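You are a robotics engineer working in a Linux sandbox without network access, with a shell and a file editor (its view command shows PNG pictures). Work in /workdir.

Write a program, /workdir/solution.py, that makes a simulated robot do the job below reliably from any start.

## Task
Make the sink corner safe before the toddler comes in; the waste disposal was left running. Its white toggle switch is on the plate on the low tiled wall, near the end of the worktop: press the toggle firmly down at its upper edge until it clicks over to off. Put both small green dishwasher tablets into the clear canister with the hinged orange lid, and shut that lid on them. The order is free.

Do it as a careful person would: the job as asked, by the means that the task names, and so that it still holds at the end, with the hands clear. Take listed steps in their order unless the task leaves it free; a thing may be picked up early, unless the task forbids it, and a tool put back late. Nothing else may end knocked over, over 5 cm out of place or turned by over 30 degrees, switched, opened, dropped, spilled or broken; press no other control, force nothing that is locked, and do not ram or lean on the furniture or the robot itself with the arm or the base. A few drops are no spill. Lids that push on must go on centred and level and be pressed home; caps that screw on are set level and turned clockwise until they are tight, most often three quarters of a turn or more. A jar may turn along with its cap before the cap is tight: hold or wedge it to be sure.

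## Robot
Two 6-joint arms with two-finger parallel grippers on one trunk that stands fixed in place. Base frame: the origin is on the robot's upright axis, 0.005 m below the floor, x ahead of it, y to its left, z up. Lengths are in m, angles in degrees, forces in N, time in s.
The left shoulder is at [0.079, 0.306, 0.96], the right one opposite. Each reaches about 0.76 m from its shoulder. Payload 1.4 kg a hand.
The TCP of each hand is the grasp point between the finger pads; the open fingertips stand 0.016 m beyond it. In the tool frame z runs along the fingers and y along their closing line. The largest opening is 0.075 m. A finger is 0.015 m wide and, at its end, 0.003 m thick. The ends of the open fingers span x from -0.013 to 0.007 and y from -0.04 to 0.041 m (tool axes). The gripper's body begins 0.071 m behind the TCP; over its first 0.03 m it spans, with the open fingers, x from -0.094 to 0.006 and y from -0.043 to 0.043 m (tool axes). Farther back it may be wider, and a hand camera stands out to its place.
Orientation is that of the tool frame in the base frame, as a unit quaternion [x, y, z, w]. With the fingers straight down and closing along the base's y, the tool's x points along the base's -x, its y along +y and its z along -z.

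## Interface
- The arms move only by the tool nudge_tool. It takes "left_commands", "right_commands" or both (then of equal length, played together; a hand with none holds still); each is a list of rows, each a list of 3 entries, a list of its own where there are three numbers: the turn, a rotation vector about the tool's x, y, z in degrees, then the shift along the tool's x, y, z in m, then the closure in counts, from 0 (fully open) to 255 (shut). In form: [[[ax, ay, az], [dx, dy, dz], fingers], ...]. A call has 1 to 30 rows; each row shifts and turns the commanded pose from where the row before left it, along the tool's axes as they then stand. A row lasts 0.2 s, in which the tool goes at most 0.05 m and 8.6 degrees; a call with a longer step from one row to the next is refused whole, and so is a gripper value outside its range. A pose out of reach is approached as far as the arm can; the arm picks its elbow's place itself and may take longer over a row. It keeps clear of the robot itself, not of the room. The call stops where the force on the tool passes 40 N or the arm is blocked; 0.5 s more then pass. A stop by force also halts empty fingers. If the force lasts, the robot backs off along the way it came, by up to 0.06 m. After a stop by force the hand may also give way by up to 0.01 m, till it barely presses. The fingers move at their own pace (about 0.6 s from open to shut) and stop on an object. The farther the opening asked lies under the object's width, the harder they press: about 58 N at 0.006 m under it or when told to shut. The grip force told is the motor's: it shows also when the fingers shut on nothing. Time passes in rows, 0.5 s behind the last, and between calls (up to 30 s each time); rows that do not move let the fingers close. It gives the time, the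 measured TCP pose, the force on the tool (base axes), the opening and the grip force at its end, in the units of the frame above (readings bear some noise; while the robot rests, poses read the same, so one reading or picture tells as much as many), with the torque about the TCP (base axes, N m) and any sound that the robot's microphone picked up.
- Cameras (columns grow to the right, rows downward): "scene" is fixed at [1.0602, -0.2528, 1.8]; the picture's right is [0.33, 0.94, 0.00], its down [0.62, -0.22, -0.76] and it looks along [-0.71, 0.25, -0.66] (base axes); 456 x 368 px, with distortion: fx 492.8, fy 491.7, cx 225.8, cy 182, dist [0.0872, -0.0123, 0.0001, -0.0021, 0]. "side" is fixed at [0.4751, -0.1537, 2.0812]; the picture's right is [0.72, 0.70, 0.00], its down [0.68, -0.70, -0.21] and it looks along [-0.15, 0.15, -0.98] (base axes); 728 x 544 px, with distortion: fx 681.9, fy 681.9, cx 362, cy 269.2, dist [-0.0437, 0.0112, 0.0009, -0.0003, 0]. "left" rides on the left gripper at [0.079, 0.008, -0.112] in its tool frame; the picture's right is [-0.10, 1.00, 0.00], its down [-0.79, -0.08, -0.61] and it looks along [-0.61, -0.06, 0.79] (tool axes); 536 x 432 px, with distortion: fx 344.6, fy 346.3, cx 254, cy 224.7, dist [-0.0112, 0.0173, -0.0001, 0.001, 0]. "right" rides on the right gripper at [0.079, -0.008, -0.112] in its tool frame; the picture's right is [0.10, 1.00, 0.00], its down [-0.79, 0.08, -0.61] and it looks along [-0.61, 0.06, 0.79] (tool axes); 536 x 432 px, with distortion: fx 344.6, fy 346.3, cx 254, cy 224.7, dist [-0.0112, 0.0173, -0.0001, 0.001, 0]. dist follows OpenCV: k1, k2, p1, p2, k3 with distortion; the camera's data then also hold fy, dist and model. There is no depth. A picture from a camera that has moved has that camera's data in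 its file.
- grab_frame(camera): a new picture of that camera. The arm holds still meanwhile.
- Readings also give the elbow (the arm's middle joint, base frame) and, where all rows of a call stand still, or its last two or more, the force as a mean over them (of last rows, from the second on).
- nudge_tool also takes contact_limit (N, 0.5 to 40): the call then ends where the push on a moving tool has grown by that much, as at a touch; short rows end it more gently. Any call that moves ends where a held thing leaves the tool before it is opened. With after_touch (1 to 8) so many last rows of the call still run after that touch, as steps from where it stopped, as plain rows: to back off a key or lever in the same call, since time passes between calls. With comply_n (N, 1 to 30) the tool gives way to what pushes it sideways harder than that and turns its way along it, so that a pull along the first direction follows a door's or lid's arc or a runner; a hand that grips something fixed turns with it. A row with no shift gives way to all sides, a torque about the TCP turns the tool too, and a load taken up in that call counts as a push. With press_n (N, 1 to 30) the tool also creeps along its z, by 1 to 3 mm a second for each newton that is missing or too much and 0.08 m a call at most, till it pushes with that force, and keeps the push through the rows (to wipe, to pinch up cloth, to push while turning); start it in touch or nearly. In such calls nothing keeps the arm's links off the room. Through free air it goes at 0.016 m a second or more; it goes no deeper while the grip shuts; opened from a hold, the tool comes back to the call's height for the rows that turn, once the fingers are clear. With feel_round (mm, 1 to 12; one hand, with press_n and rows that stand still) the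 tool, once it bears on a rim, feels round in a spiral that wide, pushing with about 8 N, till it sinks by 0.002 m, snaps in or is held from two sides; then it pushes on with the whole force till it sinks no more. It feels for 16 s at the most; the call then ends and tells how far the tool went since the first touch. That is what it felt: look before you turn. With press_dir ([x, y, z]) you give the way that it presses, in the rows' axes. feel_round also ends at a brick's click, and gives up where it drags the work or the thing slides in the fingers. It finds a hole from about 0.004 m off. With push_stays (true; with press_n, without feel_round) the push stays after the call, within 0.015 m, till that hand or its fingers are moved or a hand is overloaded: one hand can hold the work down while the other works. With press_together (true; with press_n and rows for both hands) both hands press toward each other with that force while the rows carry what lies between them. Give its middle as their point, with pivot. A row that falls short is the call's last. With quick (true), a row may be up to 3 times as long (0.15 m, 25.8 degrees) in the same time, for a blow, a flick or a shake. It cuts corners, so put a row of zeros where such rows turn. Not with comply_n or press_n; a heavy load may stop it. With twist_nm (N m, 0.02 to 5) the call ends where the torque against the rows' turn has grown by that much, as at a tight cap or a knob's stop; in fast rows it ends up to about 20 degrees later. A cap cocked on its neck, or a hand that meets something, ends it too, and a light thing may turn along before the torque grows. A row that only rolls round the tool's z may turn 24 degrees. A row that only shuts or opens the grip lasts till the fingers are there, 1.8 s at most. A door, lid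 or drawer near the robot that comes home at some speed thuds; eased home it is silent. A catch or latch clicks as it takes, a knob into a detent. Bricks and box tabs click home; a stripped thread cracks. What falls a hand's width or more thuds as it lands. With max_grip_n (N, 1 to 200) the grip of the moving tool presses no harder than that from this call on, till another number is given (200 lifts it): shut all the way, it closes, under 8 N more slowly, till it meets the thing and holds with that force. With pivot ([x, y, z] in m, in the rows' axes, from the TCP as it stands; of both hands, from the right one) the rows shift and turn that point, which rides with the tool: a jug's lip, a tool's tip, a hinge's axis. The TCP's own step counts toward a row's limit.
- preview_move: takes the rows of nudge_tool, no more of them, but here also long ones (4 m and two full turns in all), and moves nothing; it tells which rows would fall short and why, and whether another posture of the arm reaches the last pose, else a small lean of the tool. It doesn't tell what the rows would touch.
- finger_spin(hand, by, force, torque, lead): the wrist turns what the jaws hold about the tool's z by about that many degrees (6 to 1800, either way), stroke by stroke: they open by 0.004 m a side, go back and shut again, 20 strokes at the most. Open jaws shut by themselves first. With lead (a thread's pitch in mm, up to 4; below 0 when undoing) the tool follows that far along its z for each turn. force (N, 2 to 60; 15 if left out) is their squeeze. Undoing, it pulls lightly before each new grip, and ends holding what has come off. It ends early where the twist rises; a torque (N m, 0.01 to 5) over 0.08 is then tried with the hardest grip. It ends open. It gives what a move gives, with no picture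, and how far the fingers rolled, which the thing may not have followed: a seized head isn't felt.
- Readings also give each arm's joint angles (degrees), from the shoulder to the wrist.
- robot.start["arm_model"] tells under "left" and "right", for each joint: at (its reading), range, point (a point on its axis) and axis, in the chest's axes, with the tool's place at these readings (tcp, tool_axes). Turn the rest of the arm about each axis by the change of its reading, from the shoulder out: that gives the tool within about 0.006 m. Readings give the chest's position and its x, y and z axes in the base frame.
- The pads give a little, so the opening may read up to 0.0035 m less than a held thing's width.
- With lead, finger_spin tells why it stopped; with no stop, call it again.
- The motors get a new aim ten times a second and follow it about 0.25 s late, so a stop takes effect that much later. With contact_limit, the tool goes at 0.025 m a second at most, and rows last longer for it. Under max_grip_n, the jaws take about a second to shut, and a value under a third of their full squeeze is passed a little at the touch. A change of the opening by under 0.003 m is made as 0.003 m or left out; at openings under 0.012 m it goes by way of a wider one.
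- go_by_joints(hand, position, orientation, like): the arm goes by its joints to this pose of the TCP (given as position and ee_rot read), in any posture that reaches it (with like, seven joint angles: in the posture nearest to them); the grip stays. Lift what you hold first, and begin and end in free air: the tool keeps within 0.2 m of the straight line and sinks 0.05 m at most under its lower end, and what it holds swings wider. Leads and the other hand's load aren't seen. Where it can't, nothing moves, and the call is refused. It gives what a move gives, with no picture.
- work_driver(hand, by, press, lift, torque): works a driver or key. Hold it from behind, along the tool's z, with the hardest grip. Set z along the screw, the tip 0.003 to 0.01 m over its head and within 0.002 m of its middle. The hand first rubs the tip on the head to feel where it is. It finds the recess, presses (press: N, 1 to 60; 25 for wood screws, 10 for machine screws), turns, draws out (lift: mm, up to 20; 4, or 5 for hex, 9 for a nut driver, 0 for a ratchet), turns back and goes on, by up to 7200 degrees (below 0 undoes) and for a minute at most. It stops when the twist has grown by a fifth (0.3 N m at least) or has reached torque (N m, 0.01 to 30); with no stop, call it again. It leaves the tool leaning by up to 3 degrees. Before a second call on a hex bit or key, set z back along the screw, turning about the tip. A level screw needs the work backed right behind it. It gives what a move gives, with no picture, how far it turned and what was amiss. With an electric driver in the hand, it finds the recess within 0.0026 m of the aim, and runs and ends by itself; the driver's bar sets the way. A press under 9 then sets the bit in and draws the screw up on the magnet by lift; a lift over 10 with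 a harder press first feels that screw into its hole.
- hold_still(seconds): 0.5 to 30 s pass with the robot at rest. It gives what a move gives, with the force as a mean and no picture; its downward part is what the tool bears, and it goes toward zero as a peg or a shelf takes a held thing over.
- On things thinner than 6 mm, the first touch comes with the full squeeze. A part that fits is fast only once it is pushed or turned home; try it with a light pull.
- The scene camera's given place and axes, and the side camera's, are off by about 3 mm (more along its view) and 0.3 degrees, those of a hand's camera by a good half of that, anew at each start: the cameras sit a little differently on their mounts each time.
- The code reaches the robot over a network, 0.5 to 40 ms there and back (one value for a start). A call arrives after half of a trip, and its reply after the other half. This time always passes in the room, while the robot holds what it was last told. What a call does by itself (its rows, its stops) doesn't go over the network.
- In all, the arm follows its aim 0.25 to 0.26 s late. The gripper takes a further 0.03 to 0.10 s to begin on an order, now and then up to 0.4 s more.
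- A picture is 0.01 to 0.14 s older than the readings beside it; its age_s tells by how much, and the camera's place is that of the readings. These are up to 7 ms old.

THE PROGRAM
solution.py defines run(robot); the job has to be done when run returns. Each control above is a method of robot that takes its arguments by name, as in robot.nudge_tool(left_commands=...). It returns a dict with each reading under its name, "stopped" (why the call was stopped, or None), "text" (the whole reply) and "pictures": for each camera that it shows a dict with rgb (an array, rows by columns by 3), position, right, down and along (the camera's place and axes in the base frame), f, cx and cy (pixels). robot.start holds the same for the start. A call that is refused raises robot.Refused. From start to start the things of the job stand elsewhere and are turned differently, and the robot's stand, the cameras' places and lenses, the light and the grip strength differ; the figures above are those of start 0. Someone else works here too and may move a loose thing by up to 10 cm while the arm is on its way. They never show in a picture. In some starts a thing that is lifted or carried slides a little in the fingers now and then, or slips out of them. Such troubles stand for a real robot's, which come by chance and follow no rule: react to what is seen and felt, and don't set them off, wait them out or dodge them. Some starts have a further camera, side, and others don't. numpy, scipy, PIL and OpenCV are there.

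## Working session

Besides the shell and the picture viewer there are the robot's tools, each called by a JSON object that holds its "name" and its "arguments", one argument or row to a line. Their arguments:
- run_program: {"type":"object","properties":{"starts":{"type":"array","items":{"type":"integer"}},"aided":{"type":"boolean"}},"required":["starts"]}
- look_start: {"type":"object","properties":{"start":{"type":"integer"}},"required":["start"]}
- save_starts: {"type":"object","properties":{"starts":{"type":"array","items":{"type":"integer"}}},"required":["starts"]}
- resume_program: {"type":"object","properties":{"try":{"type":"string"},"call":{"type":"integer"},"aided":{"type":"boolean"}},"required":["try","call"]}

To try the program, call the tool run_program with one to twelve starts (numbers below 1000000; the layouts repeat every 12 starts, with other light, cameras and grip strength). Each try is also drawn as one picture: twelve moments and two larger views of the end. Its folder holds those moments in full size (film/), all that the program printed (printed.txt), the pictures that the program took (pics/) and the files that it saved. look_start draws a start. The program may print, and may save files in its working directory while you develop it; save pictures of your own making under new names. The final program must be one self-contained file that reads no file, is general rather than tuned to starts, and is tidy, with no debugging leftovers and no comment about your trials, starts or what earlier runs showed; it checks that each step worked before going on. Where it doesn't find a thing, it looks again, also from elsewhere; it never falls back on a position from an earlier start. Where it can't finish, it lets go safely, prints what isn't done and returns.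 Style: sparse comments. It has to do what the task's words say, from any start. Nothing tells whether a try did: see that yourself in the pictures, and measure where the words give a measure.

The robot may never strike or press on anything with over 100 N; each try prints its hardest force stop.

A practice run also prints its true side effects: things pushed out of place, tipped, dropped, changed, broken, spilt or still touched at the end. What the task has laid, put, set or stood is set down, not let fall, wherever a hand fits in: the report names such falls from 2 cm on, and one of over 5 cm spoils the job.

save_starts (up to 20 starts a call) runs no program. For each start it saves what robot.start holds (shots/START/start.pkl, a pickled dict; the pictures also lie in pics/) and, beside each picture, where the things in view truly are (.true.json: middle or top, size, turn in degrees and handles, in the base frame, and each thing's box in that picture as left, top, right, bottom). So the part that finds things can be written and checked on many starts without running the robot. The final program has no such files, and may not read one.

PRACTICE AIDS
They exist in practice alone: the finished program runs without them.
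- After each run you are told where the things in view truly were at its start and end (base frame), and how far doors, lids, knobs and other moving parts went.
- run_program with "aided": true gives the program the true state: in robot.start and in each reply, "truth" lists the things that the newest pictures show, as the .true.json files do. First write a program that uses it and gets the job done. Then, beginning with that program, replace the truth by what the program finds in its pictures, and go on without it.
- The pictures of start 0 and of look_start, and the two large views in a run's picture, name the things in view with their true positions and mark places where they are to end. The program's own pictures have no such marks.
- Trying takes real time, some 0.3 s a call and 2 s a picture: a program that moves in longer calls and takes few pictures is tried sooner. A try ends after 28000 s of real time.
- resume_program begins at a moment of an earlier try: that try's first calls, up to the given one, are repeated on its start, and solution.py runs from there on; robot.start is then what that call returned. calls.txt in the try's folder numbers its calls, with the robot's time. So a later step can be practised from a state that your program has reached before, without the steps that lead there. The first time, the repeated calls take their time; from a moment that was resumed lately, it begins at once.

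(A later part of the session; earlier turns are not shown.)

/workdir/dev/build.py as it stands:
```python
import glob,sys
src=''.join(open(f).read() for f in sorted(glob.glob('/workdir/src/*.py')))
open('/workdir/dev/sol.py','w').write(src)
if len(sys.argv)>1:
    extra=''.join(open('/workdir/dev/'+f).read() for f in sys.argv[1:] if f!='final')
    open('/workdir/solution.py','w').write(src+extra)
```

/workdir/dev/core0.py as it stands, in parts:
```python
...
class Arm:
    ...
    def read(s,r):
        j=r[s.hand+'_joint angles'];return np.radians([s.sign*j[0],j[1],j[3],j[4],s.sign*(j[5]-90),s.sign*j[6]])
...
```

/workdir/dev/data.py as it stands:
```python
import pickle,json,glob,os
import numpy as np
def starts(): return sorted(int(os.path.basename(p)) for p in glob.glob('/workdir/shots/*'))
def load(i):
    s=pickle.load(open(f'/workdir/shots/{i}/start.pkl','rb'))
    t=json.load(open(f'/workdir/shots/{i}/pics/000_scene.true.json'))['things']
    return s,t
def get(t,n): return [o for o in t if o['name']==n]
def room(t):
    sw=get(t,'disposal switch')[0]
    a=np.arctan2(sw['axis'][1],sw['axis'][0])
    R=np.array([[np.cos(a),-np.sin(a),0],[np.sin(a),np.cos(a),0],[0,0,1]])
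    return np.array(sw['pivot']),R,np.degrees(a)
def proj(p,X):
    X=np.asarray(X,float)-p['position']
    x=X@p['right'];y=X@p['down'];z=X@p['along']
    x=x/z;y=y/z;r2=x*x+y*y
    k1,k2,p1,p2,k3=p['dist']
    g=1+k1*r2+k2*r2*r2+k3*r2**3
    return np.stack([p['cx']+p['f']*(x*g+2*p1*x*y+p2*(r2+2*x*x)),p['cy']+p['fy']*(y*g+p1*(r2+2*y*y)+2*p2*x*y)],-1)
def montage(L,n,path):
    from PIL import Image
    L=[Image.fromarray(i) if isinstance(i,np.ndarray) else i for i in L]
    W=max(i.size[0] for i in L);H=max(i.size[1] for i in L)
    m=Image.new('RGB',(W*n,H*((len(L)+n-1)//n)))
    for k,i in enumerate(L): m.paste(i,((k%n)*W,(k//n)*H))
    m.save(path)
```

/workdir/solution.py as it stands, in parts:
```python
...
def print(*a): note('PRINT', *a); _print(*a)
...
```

```bash
cd /workdir; cat src/i_job.py; cat runs/026_start999906/notes.txt
```

```text
# ---------------------------------------------------------------- the job

ANY_LID_ANGLE = np.linspace(0, WIDE_OPEN, 9)
SHUT = 1.5 * DEG
THROW = 0.018


class Job(Driver):

    def __init__(self, robot):
        super().__init__(robot)
        self.working = None
        self.calibrated = set()
        self.misses = dict.fromkeys(self.arms.values(), 0)
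        self.mirages = []
        self.balked = self.toggle_pushed = self.disposal_off = self.tablets_in = self.lid_shut = False

    def best(self, manoeuvre, what):
        plans = [manoeuvre(self.world, arm) for arm in self.arms.values()]
        plan = min(plans, key=lambda p: p.cost + 0.15 * (p.arm is not self.working))
        if not plan.possible:
            raise Trouble(f"no hand gets at {what}")
        return plan

    def go(self, arm, T):
        """Only one arm is out over the worktop at a time."""
        if self.working not in (None, arm):
            self.fold(self.working)
        self.working = arm
        self.travel(arm, arm.inverse(T))

    def fold(self, arm):
        if Gaps(self.world, arm, arm.home, OPEN).things() < 0.06:
            arm.home = arm.inverse(Park(self.world, arm).path[0])
        self.travel(arm, arm.home)

    def park(self):
        for arm in sorted(self.arms.values(), key=lambda arm: arm is not self.working):
            self.fold(arm)
        self.working = None

    def look(self, arm, spot, direction, distance):
        """Points a hand's camera at a spot of the room, if there is a place for that."""
        room = self.world.where(ROOM)
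        plan = Look(self.world, arm, apply(room, spot), room[:3, :3] @ direction, distance)
        if not plan.possible:
            return False
        try:
            self.go(arm, plan.path[0])
        except NoWay:
            return False
        if arm.held is None:
            self.grip(arm, OPEN)
        return True

    def observe(self, arm):
        """Takes in all cameras, and tells whether they show the canister."""
        views = [self.view(name) for name in self.fixed + [arm.name]]
        self.world.see_room(views[-1:])
        found = self.world.see_canister(views)
        if arm.held is None and not self.tablets_in:
            self.world.see_tablets(views)
        return found

    def find_canister(self, arm):
        for direction in ((-1, 0.3, 1.2), (-0.3, 1, 1.2), (-1, -0.6, 1.2), (0, 0, 1)):
            self.look(arm, self.world["canister"][:3] + 0.03 * Z, direction, 0.36)
            if self.observe(arm):
                return
            self.world.lid_angles = ANY_LID_ANGLE
        raise Trouble("the canister is not in sight")

    def find_corner(self):
        views = [View(name, self.robot.start["pictures"][name], self.arms) for name in self.fixed]
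        fits = []
        for support, share in np.linspace([48, 0.5], [30, 0.33], 6):
            fits.append(self.world.find_room(views))
            if self.world.believe(max(fits, key=lambda fit: fit.merit), support, share):
                self.world.see_canister(views)
                return
            views = [self.view(name) for name in self.fixed]
        raise Trouble("the sink corner is not in sight")

    def calibrate(self, arm):
        """Learns the joints' errors from pictures of the tiled wall."""
        good = 0
        for direction in ((-1, 1, 1), (-0.1, 1, 0.4), (-0.4, 1, 1.4), (-1, 1, 0.3), (0.2, 1, 0.8)):
            good += self.look(arm, (0, 0, -0.04), direction, 0.33) and self.world.see_room([self.view(arm.name)])
            if good == 2:
                self.calibrated.add(arm)
                return
        raise Trouble(f"the {arm.name} camera does not find the wall")

    def get_ready(self):
        self.park()
        self.world.see_canister([self.view(name) for name in self.fixed])
        for arm in self.arms.values():
            if arm not in self.calibrated:
                self.calibrate(arm)

    def check_toggle(self, arm):
        self.grip(arm, OPEN)
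        view = self.view(arm.name)
        self.world.see_room([view])
        self.disposal_off = self.world.toggle_down(view) > (-0.05 if self.clicks else 0.1) and self.toggle_pushed
        return self.disposal_off

    def push_toggle(self, flick):
        arm = flick.arm
        self.shut_fingers(arm)
        self.reach(arm, flick.path[1])
        self.world.see_room([self.view(arm.name)])
        self.settle(arm, flick.path[1])
        self.toggle_pushed = True
        self.bear_down(arm, flick.path[2], 30, THROW)

    def switch_off(self):
        flick = self.best(Flick, "the switch")
        arm = flick.arm
        self.go(arm, flick.path[0])
        if self.check_toggle(arm):
            return
        try:
            self.push_toggle(flick)
        except Trouble as trouble:
            print(f"push_toggle: {trouble}")
        here = self.world.tool(arm)
        slipped = (here - flick.path[2])[2, 3] < -THROW
        self.glide(arm, pose(0.03 * self.world.where(ROOM)[:3, 1]) @ here if slipped else flick.path[1])
        self.glide(arm, flick.path[0])
        if not self.check_toggle(arm):
            raise Trouble("the toggle did not click over")

    def survey(self):
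        """Looks from place to place till a loose tablet is found or both are known to be stored."""
        world = self.world
        canister = world["canister"][:3] + FLOOR * Z
        places = [(canister, (0, 0, 1)), ((0, 0.47, TOP), (-0.3, 0.5, 1)), ((0, 0.15, TOP), (-0.5, 0, 1)),
                  ((0.2, 0.45, TOP), (-0.5, 0.5, 1)), (canister, (-1, 0, 1))]
        for choose in (min, max, min):
            for spot, direction in places:
                if len(world.tablets) >= 2 or world.loose():
                    return
                point = apply(world.where(ROOM), spot)
                arm = choose(self.arms.values(), key=lambda arm: norm(arm.base - point))
                if self.look(arm, spot, RNG.normal(direction, 0.15), 0.3):
                    self.observe(arm)

    def deposit_cost(self, arm):
        held = arm.held, arm.held_up
        arm.take(leaning(0, 0.5, 0) @ pose(-PINCH), pose())
        cost = Deposit(self.world, arm).cost
        arm.held, arm.held_up = held
        return cost

    def doubt(self, tablet):
        """How often a close look has found nothing at the tablet's spot."""
        return sum(not tablet.apart([mirage]) for mirage in self.mirages)

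    def pick(self):
        onward = {arm: min(self.deposit_cost(arm), 2) + self.misses[arm] for arm in self.arms.values()}
        grasps = [Grasp(self.world, arm, tablet) for tablet in self.world.loose() for arm in onward]
        grasp = min(grasps, key=lambda g: (not g.possible, g.cost + onward[g.arm] + 3 * self.doubt(g.tablet)))
        if not grasp.possible:
            raise Trouble("no hand gets at a tablet")
        arm, tablet = grasp.arm, grasp.tablet
        self.misses[arm] += 1
        self.go(arm, grasp.path[0])
        self.grip(arm, grasp.width)
        try:
            self.home_in(grasp)
            self.grip(arm, 0)
            self.rest(arm)
            if not arm.gripping:
                raise Trouble("the fingers missed the tablet")
        except Trouble:
            self.grip(arm, grasp.width)
            self.glide(arm, grasp.path[0])
            raise
        arm.take(self.world.tool(arm), self.world.where(ROOM) @ tablet.place)
        self.world.tablets.remove(tablet)
        self.misses[arm] = 0
        self.glide(arm, grasp.lifted())

    def home_in(self, grasp):
        """Goes down round the tablet stage by stage; where the camera is too low to tell, it touches down."""
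        arm, world = grasp.arm, self.world
        self.settle(arm, grasp.path[0], 0.003)
        views = [self.view(name) for name in self.fixed + [arm.name]]
        world.see_room(views[-1:])
        world.see_canister(views)
        view, free = views[-1], True
        for stage in (-2, -1, -1, -1):
            steepness = grasp.steepness(world.tool(arm))
            seen = steepness > 0.1 and world.track(grasp.tablet, view)
            if not seen and steepness > 0.25 and stage == -2:
                world.tablets.remove(grasp.tablet)
                self.mirages.append(grasp.tablet)
                raise Trouble("the tablet is not where it was seen")
            if not grasp.revise():
                raise Trouble("the tablet does not lie as expected")
            if norm(at(grasp.path[-1] - world.tool(arm))) < (0.004 if free else 0.009):
                break
            free = self.reach(arm, grasp.path[stage], 0.002)
            view = self.view(arm.name)
        tips = apply(inv(world.where(ROOM)) @ grasp.path[-1], fingertips(grasp.width))
        if not seen and mat_distance(tips).min() > 0.012:
            self.glide(arm, shift(0, 0, -0.01) @ grasp.path[-1])

    def lay_down(self, plan):
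        arm, path = plan.arm, plan.path
        try:
            self.settle(arm, path[0], 0.002)
            self.reach(arm, path[len(path) // 2])
            self.glide(arm, path[-1], 0.005)
            arm.check_hold()
            place = inv(self.world.where(ROOM)) @ self.world.tool(arm) @ arm.held
            fall = place[2, 3] - THICK / 2 - self.world.ground(at(place))[0]
            if fall > (0.05 if self.balked else 0.04):
                self.balked = True
                raise Trouble("the hand does not get down far enough")
            arm.held, self.balked = None, False
            self.grip(arm, max(plan.width, arm.width + 0.01))
            place[2, 3] -= fall
            self.world.tablets.append(Tablet(at(place), np.arctan2(place[1, 0], place[0, 0])))
        finally:
            self.glide(arm, path[0])
        self.grip(arm, 0.06)

    def carry(self, arm):
        arm.check_hold()
        plan = Deposit(self.world, arm)
        other = self.world.other(arm)
        if plan.cost > 2 and self.deposit_cost(other) + self.misses[other] < min(plan.cost - 1, 8):
            plan = min(plan, SetDown(self.world, arm, other), key=lambda p: p.cost)
        if not plan.possible:
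            raise Trouble("no hand gets into the canister")
        entry = plan.path[0]
        self.go(arm, entry)
        if not self.observe(arm):
            self.find_canister(arm)
            self.go(arm, plan.path[0])
        if norm(at(plan.path[0] - entry)) > 0.015 or not plan.revise():
            raise Trouble("the canister has moved")
        self.lay_down(plan)
        if isinstance(plan, SetDown):
            self.misses[other] += 1
            self.misses[arm] = self.misses[other] + 1

    def store_tablets(self):
        for _ in range(8):
            arm = self.working or self.arms["left"]
            arm.check_hold()
            if arm.held is None:
                self.observe(arm)
                self.survey()
                self.tablets_in = len(self.world.stored()) >= 2 and all(map(self.doubt, self.world.loose()))
                if self.tablets_in or not self.world.loose():
                    return
                self.pick()
            self.carry(self.working)
        raise Trouble("the tablets do not stay in the canister")

    def approach_lid(self, plan):
        entry = plan.path[0]
        self.shut_fingers(plan.arm)
        self.go(plan.arm, entry)
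        self.observe(plan.arm)
        if norm(at(plan.path[0] - entry)) > 0.012:
            raise Trouble("the canister has moved")

    def swing_lid(self):
        swing = self.best(Swing, "the back of the lid")
        arm = swing.arm
        self.approach_lid(swing)
        self.settle(arm, swing.path[0], 0.002)
        self.world.lid_angles = ANY_LID_ANGLE
        self.follow(arm, arm.inverse(swing.path), 0.006)
        self.rest(arm, 5)
        self.observe(arm)

    def press_lid(self):
        press = self.best(Press, "the top of the lid")
        arm = press.arm
        self.approach_lid(press)
        try:
            self.reach(arm, press.path[1], 0.002)
            self.glide(arm, press.path[2])
            self.bear_down(arm, press.path[3], 26, -0.001)
        finally:
            self.glide(arm, shift(0, 0, 0.04) @ press.path[3])

    def shut_lid(self):
        for move, above in ((self.swing_lid, 45 * DEG), (self.press_lid, SHUT)):
            if self.world.lid_angle > above:
                move()
                self.find_canister(self.working)
            if self.world.lid_angle > above:
                raise Trouble("the lid is not down")
        self.lid_shut = True

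    def let_go(self):
        arm = self.working
        if arm and arm.held is not None:
            arm.check_hold()
            plan = SetDown(self.world, arm, arm)
            if not plan.possible:
                raise Trouble("there is no place to set the tablet down")
            self.go(arm, plan.path[0])
            self.lay_down(plan)

    def persist(self, step, tries):
        """Tries a step till it works, but no more than once after several stops by force."""
        for _ in range(tries):
            try:
                step()
                return True
            except (Trouble, np.linalg.LinAlgError) as trouble:
                print(f"{step.__name__}: {trouble}")
            if self.stops >= 3:
                break
        return False


def run(robot):
    job = Job(robot)
    if job.persist(job.find_corner, 1) and job.persist(job.get_ready, 4):
        job.persist(job.switch_off, 3)
        job.persist(job.store_tablets, 12)
        if job.persist(job.let_go, 3):
            if job.world.stored():
                job.persist(job.shut_lid, 6)
            if not job.disposal_off:
                job.persist(job.switch_off, 3)
            job.persist(job.park, 4)
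    for done, complaint in ((job.disposal_off, "the waste disposal is not switched off"),
                            (job.tablets_in, "the tablets are not both in the canister"),
                            (job.lid_shut, "the lid is not shut")):
        if not done:
            print("Not done:", complaint)
  0     0   see room ok sup 51 sh 0.66 sur 0 [51.]
  0     0   see canister ok sup 38 sh 0.54 sur 0 [38.] at [29, 272, -23] yaw 103 lid 100.1 err [0, 3, 1] truelid 100.0
  9    29   see canister ok sup 37 sh 0.53 sur 0 [37.] at [29, 272, -23] yaw 103 lid 100.0 err [0, 4, 1] truelid 100.0
 16    39   grip left 75 75.0 
 17    39   see room ok sup 127 sh 0.70 sur 1 [127.]
 28    52   grip left 75 75.0 
 29    52   see room ok sup 114 sh 0.77 sur 1 [114.]
 40    71   grip right 75 75.0 
 41    71   see room ok sup 132 sh 0.73 sur 2 [132.]
 44    75   grip right 75 75.0 
 45    75   see room ok sup 130 sh 0.81 sur 0 [130.]
 45    75 plan Flick left 92.5 [1.455, -0.511, -1.659, -0.005] [1.  0.6 0.  2.3 1.4 1.  0.6 0. ]
 45    75 plan Flick right 2.1 [1.524, 0.159, -0.869, -0.001] [0.7 0.9 0.  0.3 0.3 0.7 0.5 0. ]
 45    75 route right [65, 16] 10 9
 56    97   grip right 75 75.0 
 57    97   see room NO sup 13 sh 0.41 sur 2 [13.]
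 57    97 toggle -0.24
 58   102   grip right 0 0.0 
 62   111   settled [0, 0, 1] trim [-0.3  1.5 -2.   1.4 -0.  -0.1]
 63   111   see room NO sup 5 sh 0.36 sur 1 [5.]
 63   111   settled [0, 0, 1] trim [-0.3  1.5 -2.   1.4 -0.  -0.1]
 69   122 PRINT    heard 69 click
 72   135   grip right 75 74.6 
 73   135   see room NO sup 15 sh 0.49 sur 0 [15.]
 73   135 toggle -0.12
 73   135 PRINT switch_off: the toggle did not click over
 73   135 plan Flick left 92.7 [1.425, -0.511, -1.554, -0.005] [1.  0.7 0.  2.2 1.4 1.  0.6 0. ]
 73   135 plan Flick right 1.8 [1.465, 0.424, 0.949, 0.001] [0.1 0.8 0.3 0.7 0.1 0.6 0.6 0. ]
 73   135 route right [7, 19] 23 8
 82   152   grip right 75 74.6 
 83   152   see room ok sup 41 sh 0.55 sur 2 [41.]
 83   152 toggle 0.35
 85   152   see room ok sup 41 sh 0.56 sur 0 [41.]
 85   152   see canister ok sup 37 sh 0.53 sur 0 [37.  0.] at [29, 272, -22] yaw 103 lid 100.0 err [4, 3, 0] truelid 100.0
 85   152     tablet? scene [18, 473, -109] sup 24 sh 0.63 up 1
 85   152     tablet? scene [183, 530, -109] sup 30 sh 0.63 up 1
 85   152     tablet? scene [183, 530, -109] sup 30 sh 0.63 up 1
 85   152     tablet? scene [18, 473, -109] sup 24 sh 0.62 up 1
 85   152 observed True loose [[183, 530, -109], [18, 473, -109]] stored []
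 85   152 UPSET tablet [183, 530, -109] [151, 450, -109]
 85   152 UPSET tablet [18, 473, -109] [-1, 507, -109]
 85   152 plan Deposit left 0.6 [2.49, 0.051, 0.412, -0.006, -0.019, 0.013, -0.561, 0.136] [0.1 0.5 0.2 0.  0.  0.2 0.3 0.2 0.1 0.  0.2]
 85   152 plan Deposit right 99.0
 85   152 plan Grasp left 0.1 [-3.174, 0.466, -0.034, -0.001, 0.491] [0.  0.  0.  0.  0.  0.  0.1 0.1 0.1 0.  0.  0.  0.  0.2 0. ]
 85   152 plan Grasp right 99.0
 85   152 plan Grasp left 0.0 [0.0, 0.45, -0.0, 0.0, 0.45] [0.  0.  0.  0.  0.  0.  0.  0.  0.  0.  0.  0.  0.  0.1 0. ]
 85   152 plan Grasp right 33.6 [-0.807, 1.45, 0.2, -0.008, 1.099] [0.6 0.9 0.  0.  0.  0.6 1.5 0.8 0.7 0.6 0.2 0.  0.6 0.7 0.1]
 85   152 route right [26, 109] 23 70
 97   185   grip left 56 55.7 
 97   185   settled [0, 1, 1] trim 0.0
 99   185   see room NO sup 18 sh 0.77 sur 1 [18.]
 99   185   see canister ok sup 38 sh 0.54 sur 0 [38.  0.] at [29, 272, -22] yaw 103 lid 100.0 err [4, 3, 0] truelid 100.0
 99   185   see tablet ok sup 19 sh 0.50 sur 34 [19.] at [10, 487, -109] in tool [-3, -39, 78]
101   190   settled [0, -1, 1] trim [ 0.3  0.6 -0.2  0.3  0.   0.1]
102   190   see tablet ok sup 31 sh 0.65 sur 2 [31.] at [16, 485, -109] in tool [-5, -4, 40]
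104   192   settled [0, 1, 1] trim [ 0.2  0.8 -0.3  0.2  0.2  0.1]
105   192   see tablet ok sup 30 sh 0.63 sur 0 [30.] at [16, 484, -109] in tool [2, -2, 14]
106   195   grip left 0 25.4 true tablet in tool [5, -7, 7]
108   200 plan Deposit left 0.5 [2.47, 0.049, 0.394, -0.006, -0.02, 0.01, -0.534, 0.142] [0.1 0.4 0.3 0.  0.  0.2 0.2 0.2 0.  0.  0.2]
112   207 UPSET slip at [6, 403, -51]
114   213 PRINT store_tablets: the tablet slipped out
116   213   see room NO sup 15 sh 0.72 sur 5 [15.]
116   213   see canister ok sup 37 sh 0.54 sur 0 [37.  0.] at [28, 272, -22] yaw 103 lid 100.0 err [5, 5, -2] truelid 100.0
116   213     tablet? scene [182, 530, -109] sup 30 sh 0.63 up 1
116   213     tablet? scene [16, 418, -107] sup 17 sh 0.46 up 1
116   213     tablet? scene [182, 530, -109] sup 30 sh 0.63 up 1
116   213     tablet? left [25, 422, -108] sup 33 sh 0.56 up 1
116   213     tablet? left [25, 422, -108] sup 32 sh 0.56 up 1
116   213     tablet? left [24, 422, -109] sup 32 sh 0.55 up 1
116   213 observed True loose [[25, 422, -108], [182, 530, -109]] stored []
116   213 plan Deposit left 0.5 [2.49, 0.048, 0.42, -0.006, -0.019, 0.012, -0.56, 0.13] [0.1 0.5 0.2 0.  0.  0.2 0.3 0.2 0.1 0.  0.2]
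116   213 plan Deposit right 99.0
116   213 plan Grasp left 0.2 [0.0, 0.45, -0.067, 0.0, 0.45] [0.  0.  0.  0.  0.  0.  0.  0.3 0.  0.  0.  0.  0.  0.4 0. ]
116   213 plan Grasp right 99.0
116   213 plan Grasp left 0.1 [3.151, 0.468, 0.0, 0.0, 0.387] [0.  0.  0.  0.  0.  0.  0.  0.  0.  0.  0.1 0.  0.  0.1 0.2]
116   213 plan Grasp right 99.0
121   226   grip left 56 56.2 
122   227   settled [0, 0, 2] trim [ 0.1  0.6 -0.6  0.2  0.3  0. ]
124   227   see room ok sup 30 sh 0.46 sur 3 [30.]
124   227   see canister ok sup 38 sh 0.54 sur 0 [38.  0.] at [29, 272, -22] yaw 103 lid 100.0 err [6, 5, -1] truelid 100.0
124   227   see tablet ok sup 32 sh 0.67 sur 1 [32.] at [180, 526, -108] in tool [7, 0, 78]
127   232   settled [0, 1, 1] trim [-0.3  1.3 -0.8  0.3 -0.  -0.4]
128   232   see tablet ok sup 31 sh 0.49 sur 0 [31.] at [179, 526, -108] in tool [2, -2, 34]
129   234   settled [0, 0, 2] trim [-0.3  1.3 -0.8  0.3 -0.  -0.4]
130   234   see tablet ok sup 29 sh 0.61 sur 0 [29.] at [180, 526, -108] in tool [1, 1, 14]
131   237   grip left 0 25.4 true tablet in tool [4, 4, 8]
133   242 plan Deposit left 0.5 [2.469, 0.023, 0.407, -0.005, -0.021, 0.01, -0.541, 0.125] [0.1 0.4 0.3 0.  0.  0.3 0.2 0.2 0.  0.  0.2]
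144   254   see room ok sup 26 sh 0.83 sur 1 [26.]
144   254   see canister ok sup 42 sh 0.46 sur 1 [29. 12.] at [30, 271, -21] yaw 102 lid 99.9 err [7, 5, 0] truelid 100.0
144   254 observed True loose [[25, 422, -108]] stored []
144   254   grip left 0 25.3 true tablet in tool [5, -4, 10]
146   257   settled [1, 0, 1] trim [-0.4  1.9 -3.   1.4  0.1  0. ]
152   264   settled [2, 0, -4] trim [ 0.1  0.1 -1.   0.3 -0.1 -0.3]
154   270   grip left 39 39.4 true tablet in tool [17, -12, 19]
156   276   grip left 60 60.3 
158   276   see room ok sup 58 sh 0.86 sur 0 [58.]
158   276   see canister ok sup 37 sh 0.45 sur 0 [28.  8.] at [30, 271, -20] yaw 103 lid 100.0 err [7, 5, 1] truelid 100.0
158   276     tablet? scene [17, 417, -107] sup 22 sh 0.58 up 1
158   276     tablet? scene [46, 275, -97] sup 28 sh 0.63 up 1
158   276     tablet? scene [17, 417, -107] sup 22 sh 0.58 up 1
158   276     tablet? scene [17, 417, -107] sup 22 sh 0.58 up 1
158   276     tablet? left [48, 273, -98] sup 18 sh 0.50 up 1
158   276     tablet? left [50, 261, -97] sup 8 sh 0.21 up 1
158   276 observed True loose [[17, 417, -107]] stored [[46, 275, -97]]
158   276 plan Deposit left 0.9 [2.479, 0.129, 0.364, -0.01, -0.012, 0.019, -0.61, 0.195] [0.1 0.4 0.3 0.  0.4 0.2 0.5 0.4 0.3 0.  0.2]
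158   276 plan Deposit right 99.0
158   276 plan Grasp left 0.1 [-3.142, 0.446, -0.054, 0.0, 0.449] [0.  0.  0.  0.  0.  0.  0.  0.2 0.  0.  0.  0.  0.  0.3 0. ]
158   276 plan Grasp right 98.7 [3.588, 1.119, -0.197, -0.008, 0.779] [1.  2.7 0.  0.  0.  0.4 0.9 0.8 0.7 0.4 0.2 0.  0.3 0.6 0. ]
166   291   grip left 56 56.3 
166   291   settled [-1, -1, -2] trim 0.0
168   291   see room NO sup 13 sh 0.89 sur 2 [13.]
168   291   see canister ok sup 37 sh 0.53 sur 0 [37.  0.] at [30, 272, -20] yaw 103 lid 100.0 err [7, 5, 1] truelid 100.0
168   291   see tablet ok sup 25 sh 0.51 sur 1 [25.] at [19, 420, -107] in tool [-3, 9, 80]
170   295   settled [0, -1, -1] trim [ 0.1  0.7 -0.4 -0.  -0.1 -0.1]
171   295   see tablet ok sup 22 sh 0.46 sur 0 [22.] at [18, 421, -107] in tool [0, 2, 36]
173   298   settled [0, 1, 2] trim [ 0.2  0.9 -0.3 -0.1 -0.   0.2]
174   298   see tablet ok sup 20 sh 0.42 sur 0 [20.] at [18, 421, -107] in tool [2, 0, 15]
175   301   grip left 0 28.0 true tablet in tool [4, -3, 7]
177   304 UPSET canister [59, 31, 0]
177   304 plan Deposit left 1.1 [2.421, 0.213, 0.422, -0.011, -0.012, 0.02, -0.623, 0.229] [0.2 0.4 0.3 0.  0.4 0.3 0.5 0.4 0.3 0.  0.2]
178   304   see canister ok sup 36 sh 0.52 sur 0 [36.] at [29, 272, -23] yaw 103 lid 100.1 err [5, 5, -1] truelid 100.0
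178   304 PRINT store_tablets: the canister has moved
178   304 plan Deposit left 0.9 [2.453, 0.111, 0.339, -0.009, -0.013, 0.019, -0.521, 0.264] [0.1 0.3 0.3 0.  0.4 0.3 0.5 0.4 0.3 0.  0.2]
189   321   see room ok sup 26 sh 0.77 sur 1 [26.]
189   321   see canister ok sup 40 sh 0.47 sur 1 [30. 10.] at [29, 270, -21] yaw 102 lid 100.0 err [7, 4, 0] truelid 100.0
189   321 observed True loose [] stored [[45, 274, -98]]
189   321   grip left 0 28.0 true tablet in tool [5, -3, 6]
191   323   settled [-1, 1, 0] trim [-0.5  2.4 -4.1  2.  -0.2  0.4]
197   331   settled [1, -1, -5] trim [ 0.   0.1 -1.2  0.4  0.  -0.3]
199   336   grip left 39 38.9 true tablet in tool [10, -1, 17]
201   341   grip left 60 59.8 
203   341   see room ok sup 54 sh 0.83 sur 0 [54.]
203   341   see canister ok sup 36 sh 0.45 sur 0 [30.  7.] at [30, 271, -21] yaw 102 lid 100.0 err [7, 5, 1] truelid 100.0
203   341     tablet? scene [43, 273, -97] sup 24 sh 0.62 up 1
203   341     tablet? scene [43, 273, -97] sup 24 sh 0.62 up 1
203   341     tablet? scene [43, 273, -97] sup 24 sh 0.62 up 1
203   341     tablet? left [54, 258, -92] sup 21 sh 0.37 up 1
203   341     tablet? left [54, 258, -91] sup 22 sh 0.37 up 1
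203   341     tablet? left [46, 273, -97] sup 14 sh 0.29 up 1
203   341 observed True loose [] stored [[45, 270, -97], [43, 273, -97]]
203   341 plan Swing left 0.0 [1.952, -0.028, 0.753, 2.128, 0.152, 0.845, -0.0, 0.137, 0.591] [0. 0. 0. 0. 0. 0. 0. 0. 0. 0.]
203   341 plan Swing right 0.0 [1.326, 0.506, -0.467, 1.474, 0.431, -0.618, 0.047, 0.067, 0.576] [0. 0. 0. 0. 0. 0. 0. 0. 0. 0.]
204   349   grip left 0 0.0 
216   362   see room ok sup 47 sh 0.65 sur 1 [47.]
216   362   see canister ok sup 52 sh 0.36 sur 2 [36. 16.] at [29, 270, -21] yaw 101 lid 99.9 err [7, 4, 1] truelid 100.0
216   362 observed True loose [] stored [[44, 269, -97], [42, 272, -97]]
217   365   settled [0, -1, 1] trim [ 0.2  0.3 -0.4  0.4 -0.   0.1]
219   374 PRINT    heard 219 thud
222   376   see room ok sup 88 sh 0.69 sur 1 [88.]
222   376   see canister ok sup 90 sh 0.52 sur 1 [62. 28.] at [27, 270, -21] yaw 102 lid -1.8 err [6, 3, 1] truelid -0.0
222   376 observed True loose [] stored [[42, 269, -97], [40, 273, -97]]
233   392   grip left 75 74.9 
235   392   see room ok sup 80 sh 0.74 sur 0 [80.]
235   392   see canister ok sup 128 sh 0.54 sur 1 [72. 55.] at [27, 271, -20] yaw 102 lid -1.7 err [6, 3, 1] truelid -0.0
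235   392 observed True loose [] stored [[42, 270, -97], [40, 273, -97]]
```

```bash
cd /workdir/dev && python3 build.py final && cd .. && awk 'length>120' solution.py | wc -l && wc solution.py && python3 - <<'E'
import ast,re,collections
src=open('/workdir/solution.py').read()
t=ast.parse(src)
defs=[]
for n in ast.walk(t):
    if isinstance(n,(ast.FunctionDef,ast.ClassDef)): defs.append(n.name)
for n in t.body:
    if isinstance(n,ast.Assign):
        for x in ast.walk(n):
            if isinstance(x,ast.Name) and isinstance(x.ctx,ast.Store): defs.append(x.id)
    if isinstance(n,(ast.Import,ast.ImportFrom)):
        defs+= [a.asname or a.name for a in n.names]
loads=collections.Counter()
attrs=set()
for n in ast.walk(t):
    if isinstance(n,ast.Name) and isinstance(n.ctx,ast.Load): loads[n.id]+=1
    if isinstance(n,ast.Attribute):
        if isinstance(n.ctx,ast.Load): loads[n.attr]+=1
        else: attrs.add(n.attr)
print('unused defs',[d for d in set(defs) if not loads[d]])
print('unused attrs',[a for a in attrs if not loads[a]])
for f in ast.walk(t):
    if isinstance(f,ast.FunctionDef):
        st={x.id for x in ast.walk(f) if isinstance(x,ast.Name) and isinstance(x.ctx,ast.Store)}
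        ld={x.id for x in ast.walk(f) if isinstance(x,ast.Name) and isinstance(x.ctx,ast.Load)}
        if st-ld-{'_'}: print(f.name,st-ld)
print(re.findall(r'.*(?:truth|open\(|pickle|imwrite|debug|trial |start \d).*',src))
E
tail -22 solution.py; cat dev/verify.py
```

```text
0
 1858 10009 88557 solution.py
unused defs ['run', '__getitem__']
unused attrs []
['            trial = np.clip(x + step * (RNG.random(x.shape) < 0.9), (low + x) / 2, (high + x) / 2)']
                print(f"{step.__name__}: {trouble}")
            if self.stops >= 3:
                break
        return False


def run(robot):
    job = Job(robot)
    if job.persist(job.find_corner, 1) and job.persist(job.get_ready, 4):
        job.persist(job.switch_off, 3)
        job.persist(job.store_tablets, 12)
        if job.persist(job.let_go, 3):
            if job.world.stored():
                job.persist(job.shut_lid, 6)
            if not job.disposal_off:
                job.persist(job.switch_off, 3)
            job.persist(job.park, 4)
    for done, complaint in ((job.disposal_off, "the waste disposal is not switched off"),
                            (job.tablets_in, "the tablets are not both in the canister"),
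                            (job.lid_shut, "the lid is not shut")):
        if not done:
            print("Not done:", complaint)
# for each run: the last hand picture before the lid closes that shows the most green, and the last hand picture
import sys,glob,os,re;sys.path.insert(0,'/workdir/dev')
import data,numpy as np
from PIL import Image,ImageDraw
L=[]
for d in sys.argv[2:]:
    P=sorted(glob.glob(f'/workdir/runs/{d}/pics/*_left.png')+glob.glob(f'/workdir/runs/{d}/pics/*_right.png'))
    for p in [P[int(k)] for k in sys.argv[1].split(',')]:
        im=Image.open(p).convert('RGB').resize((402,324));ImageDraw.Draw(im).text((5,310),d+' '+os.path.basename(p),fill=(255,255,0));L.append(im)
data.montage(L,4,'/workdir/pics/a.png')
```

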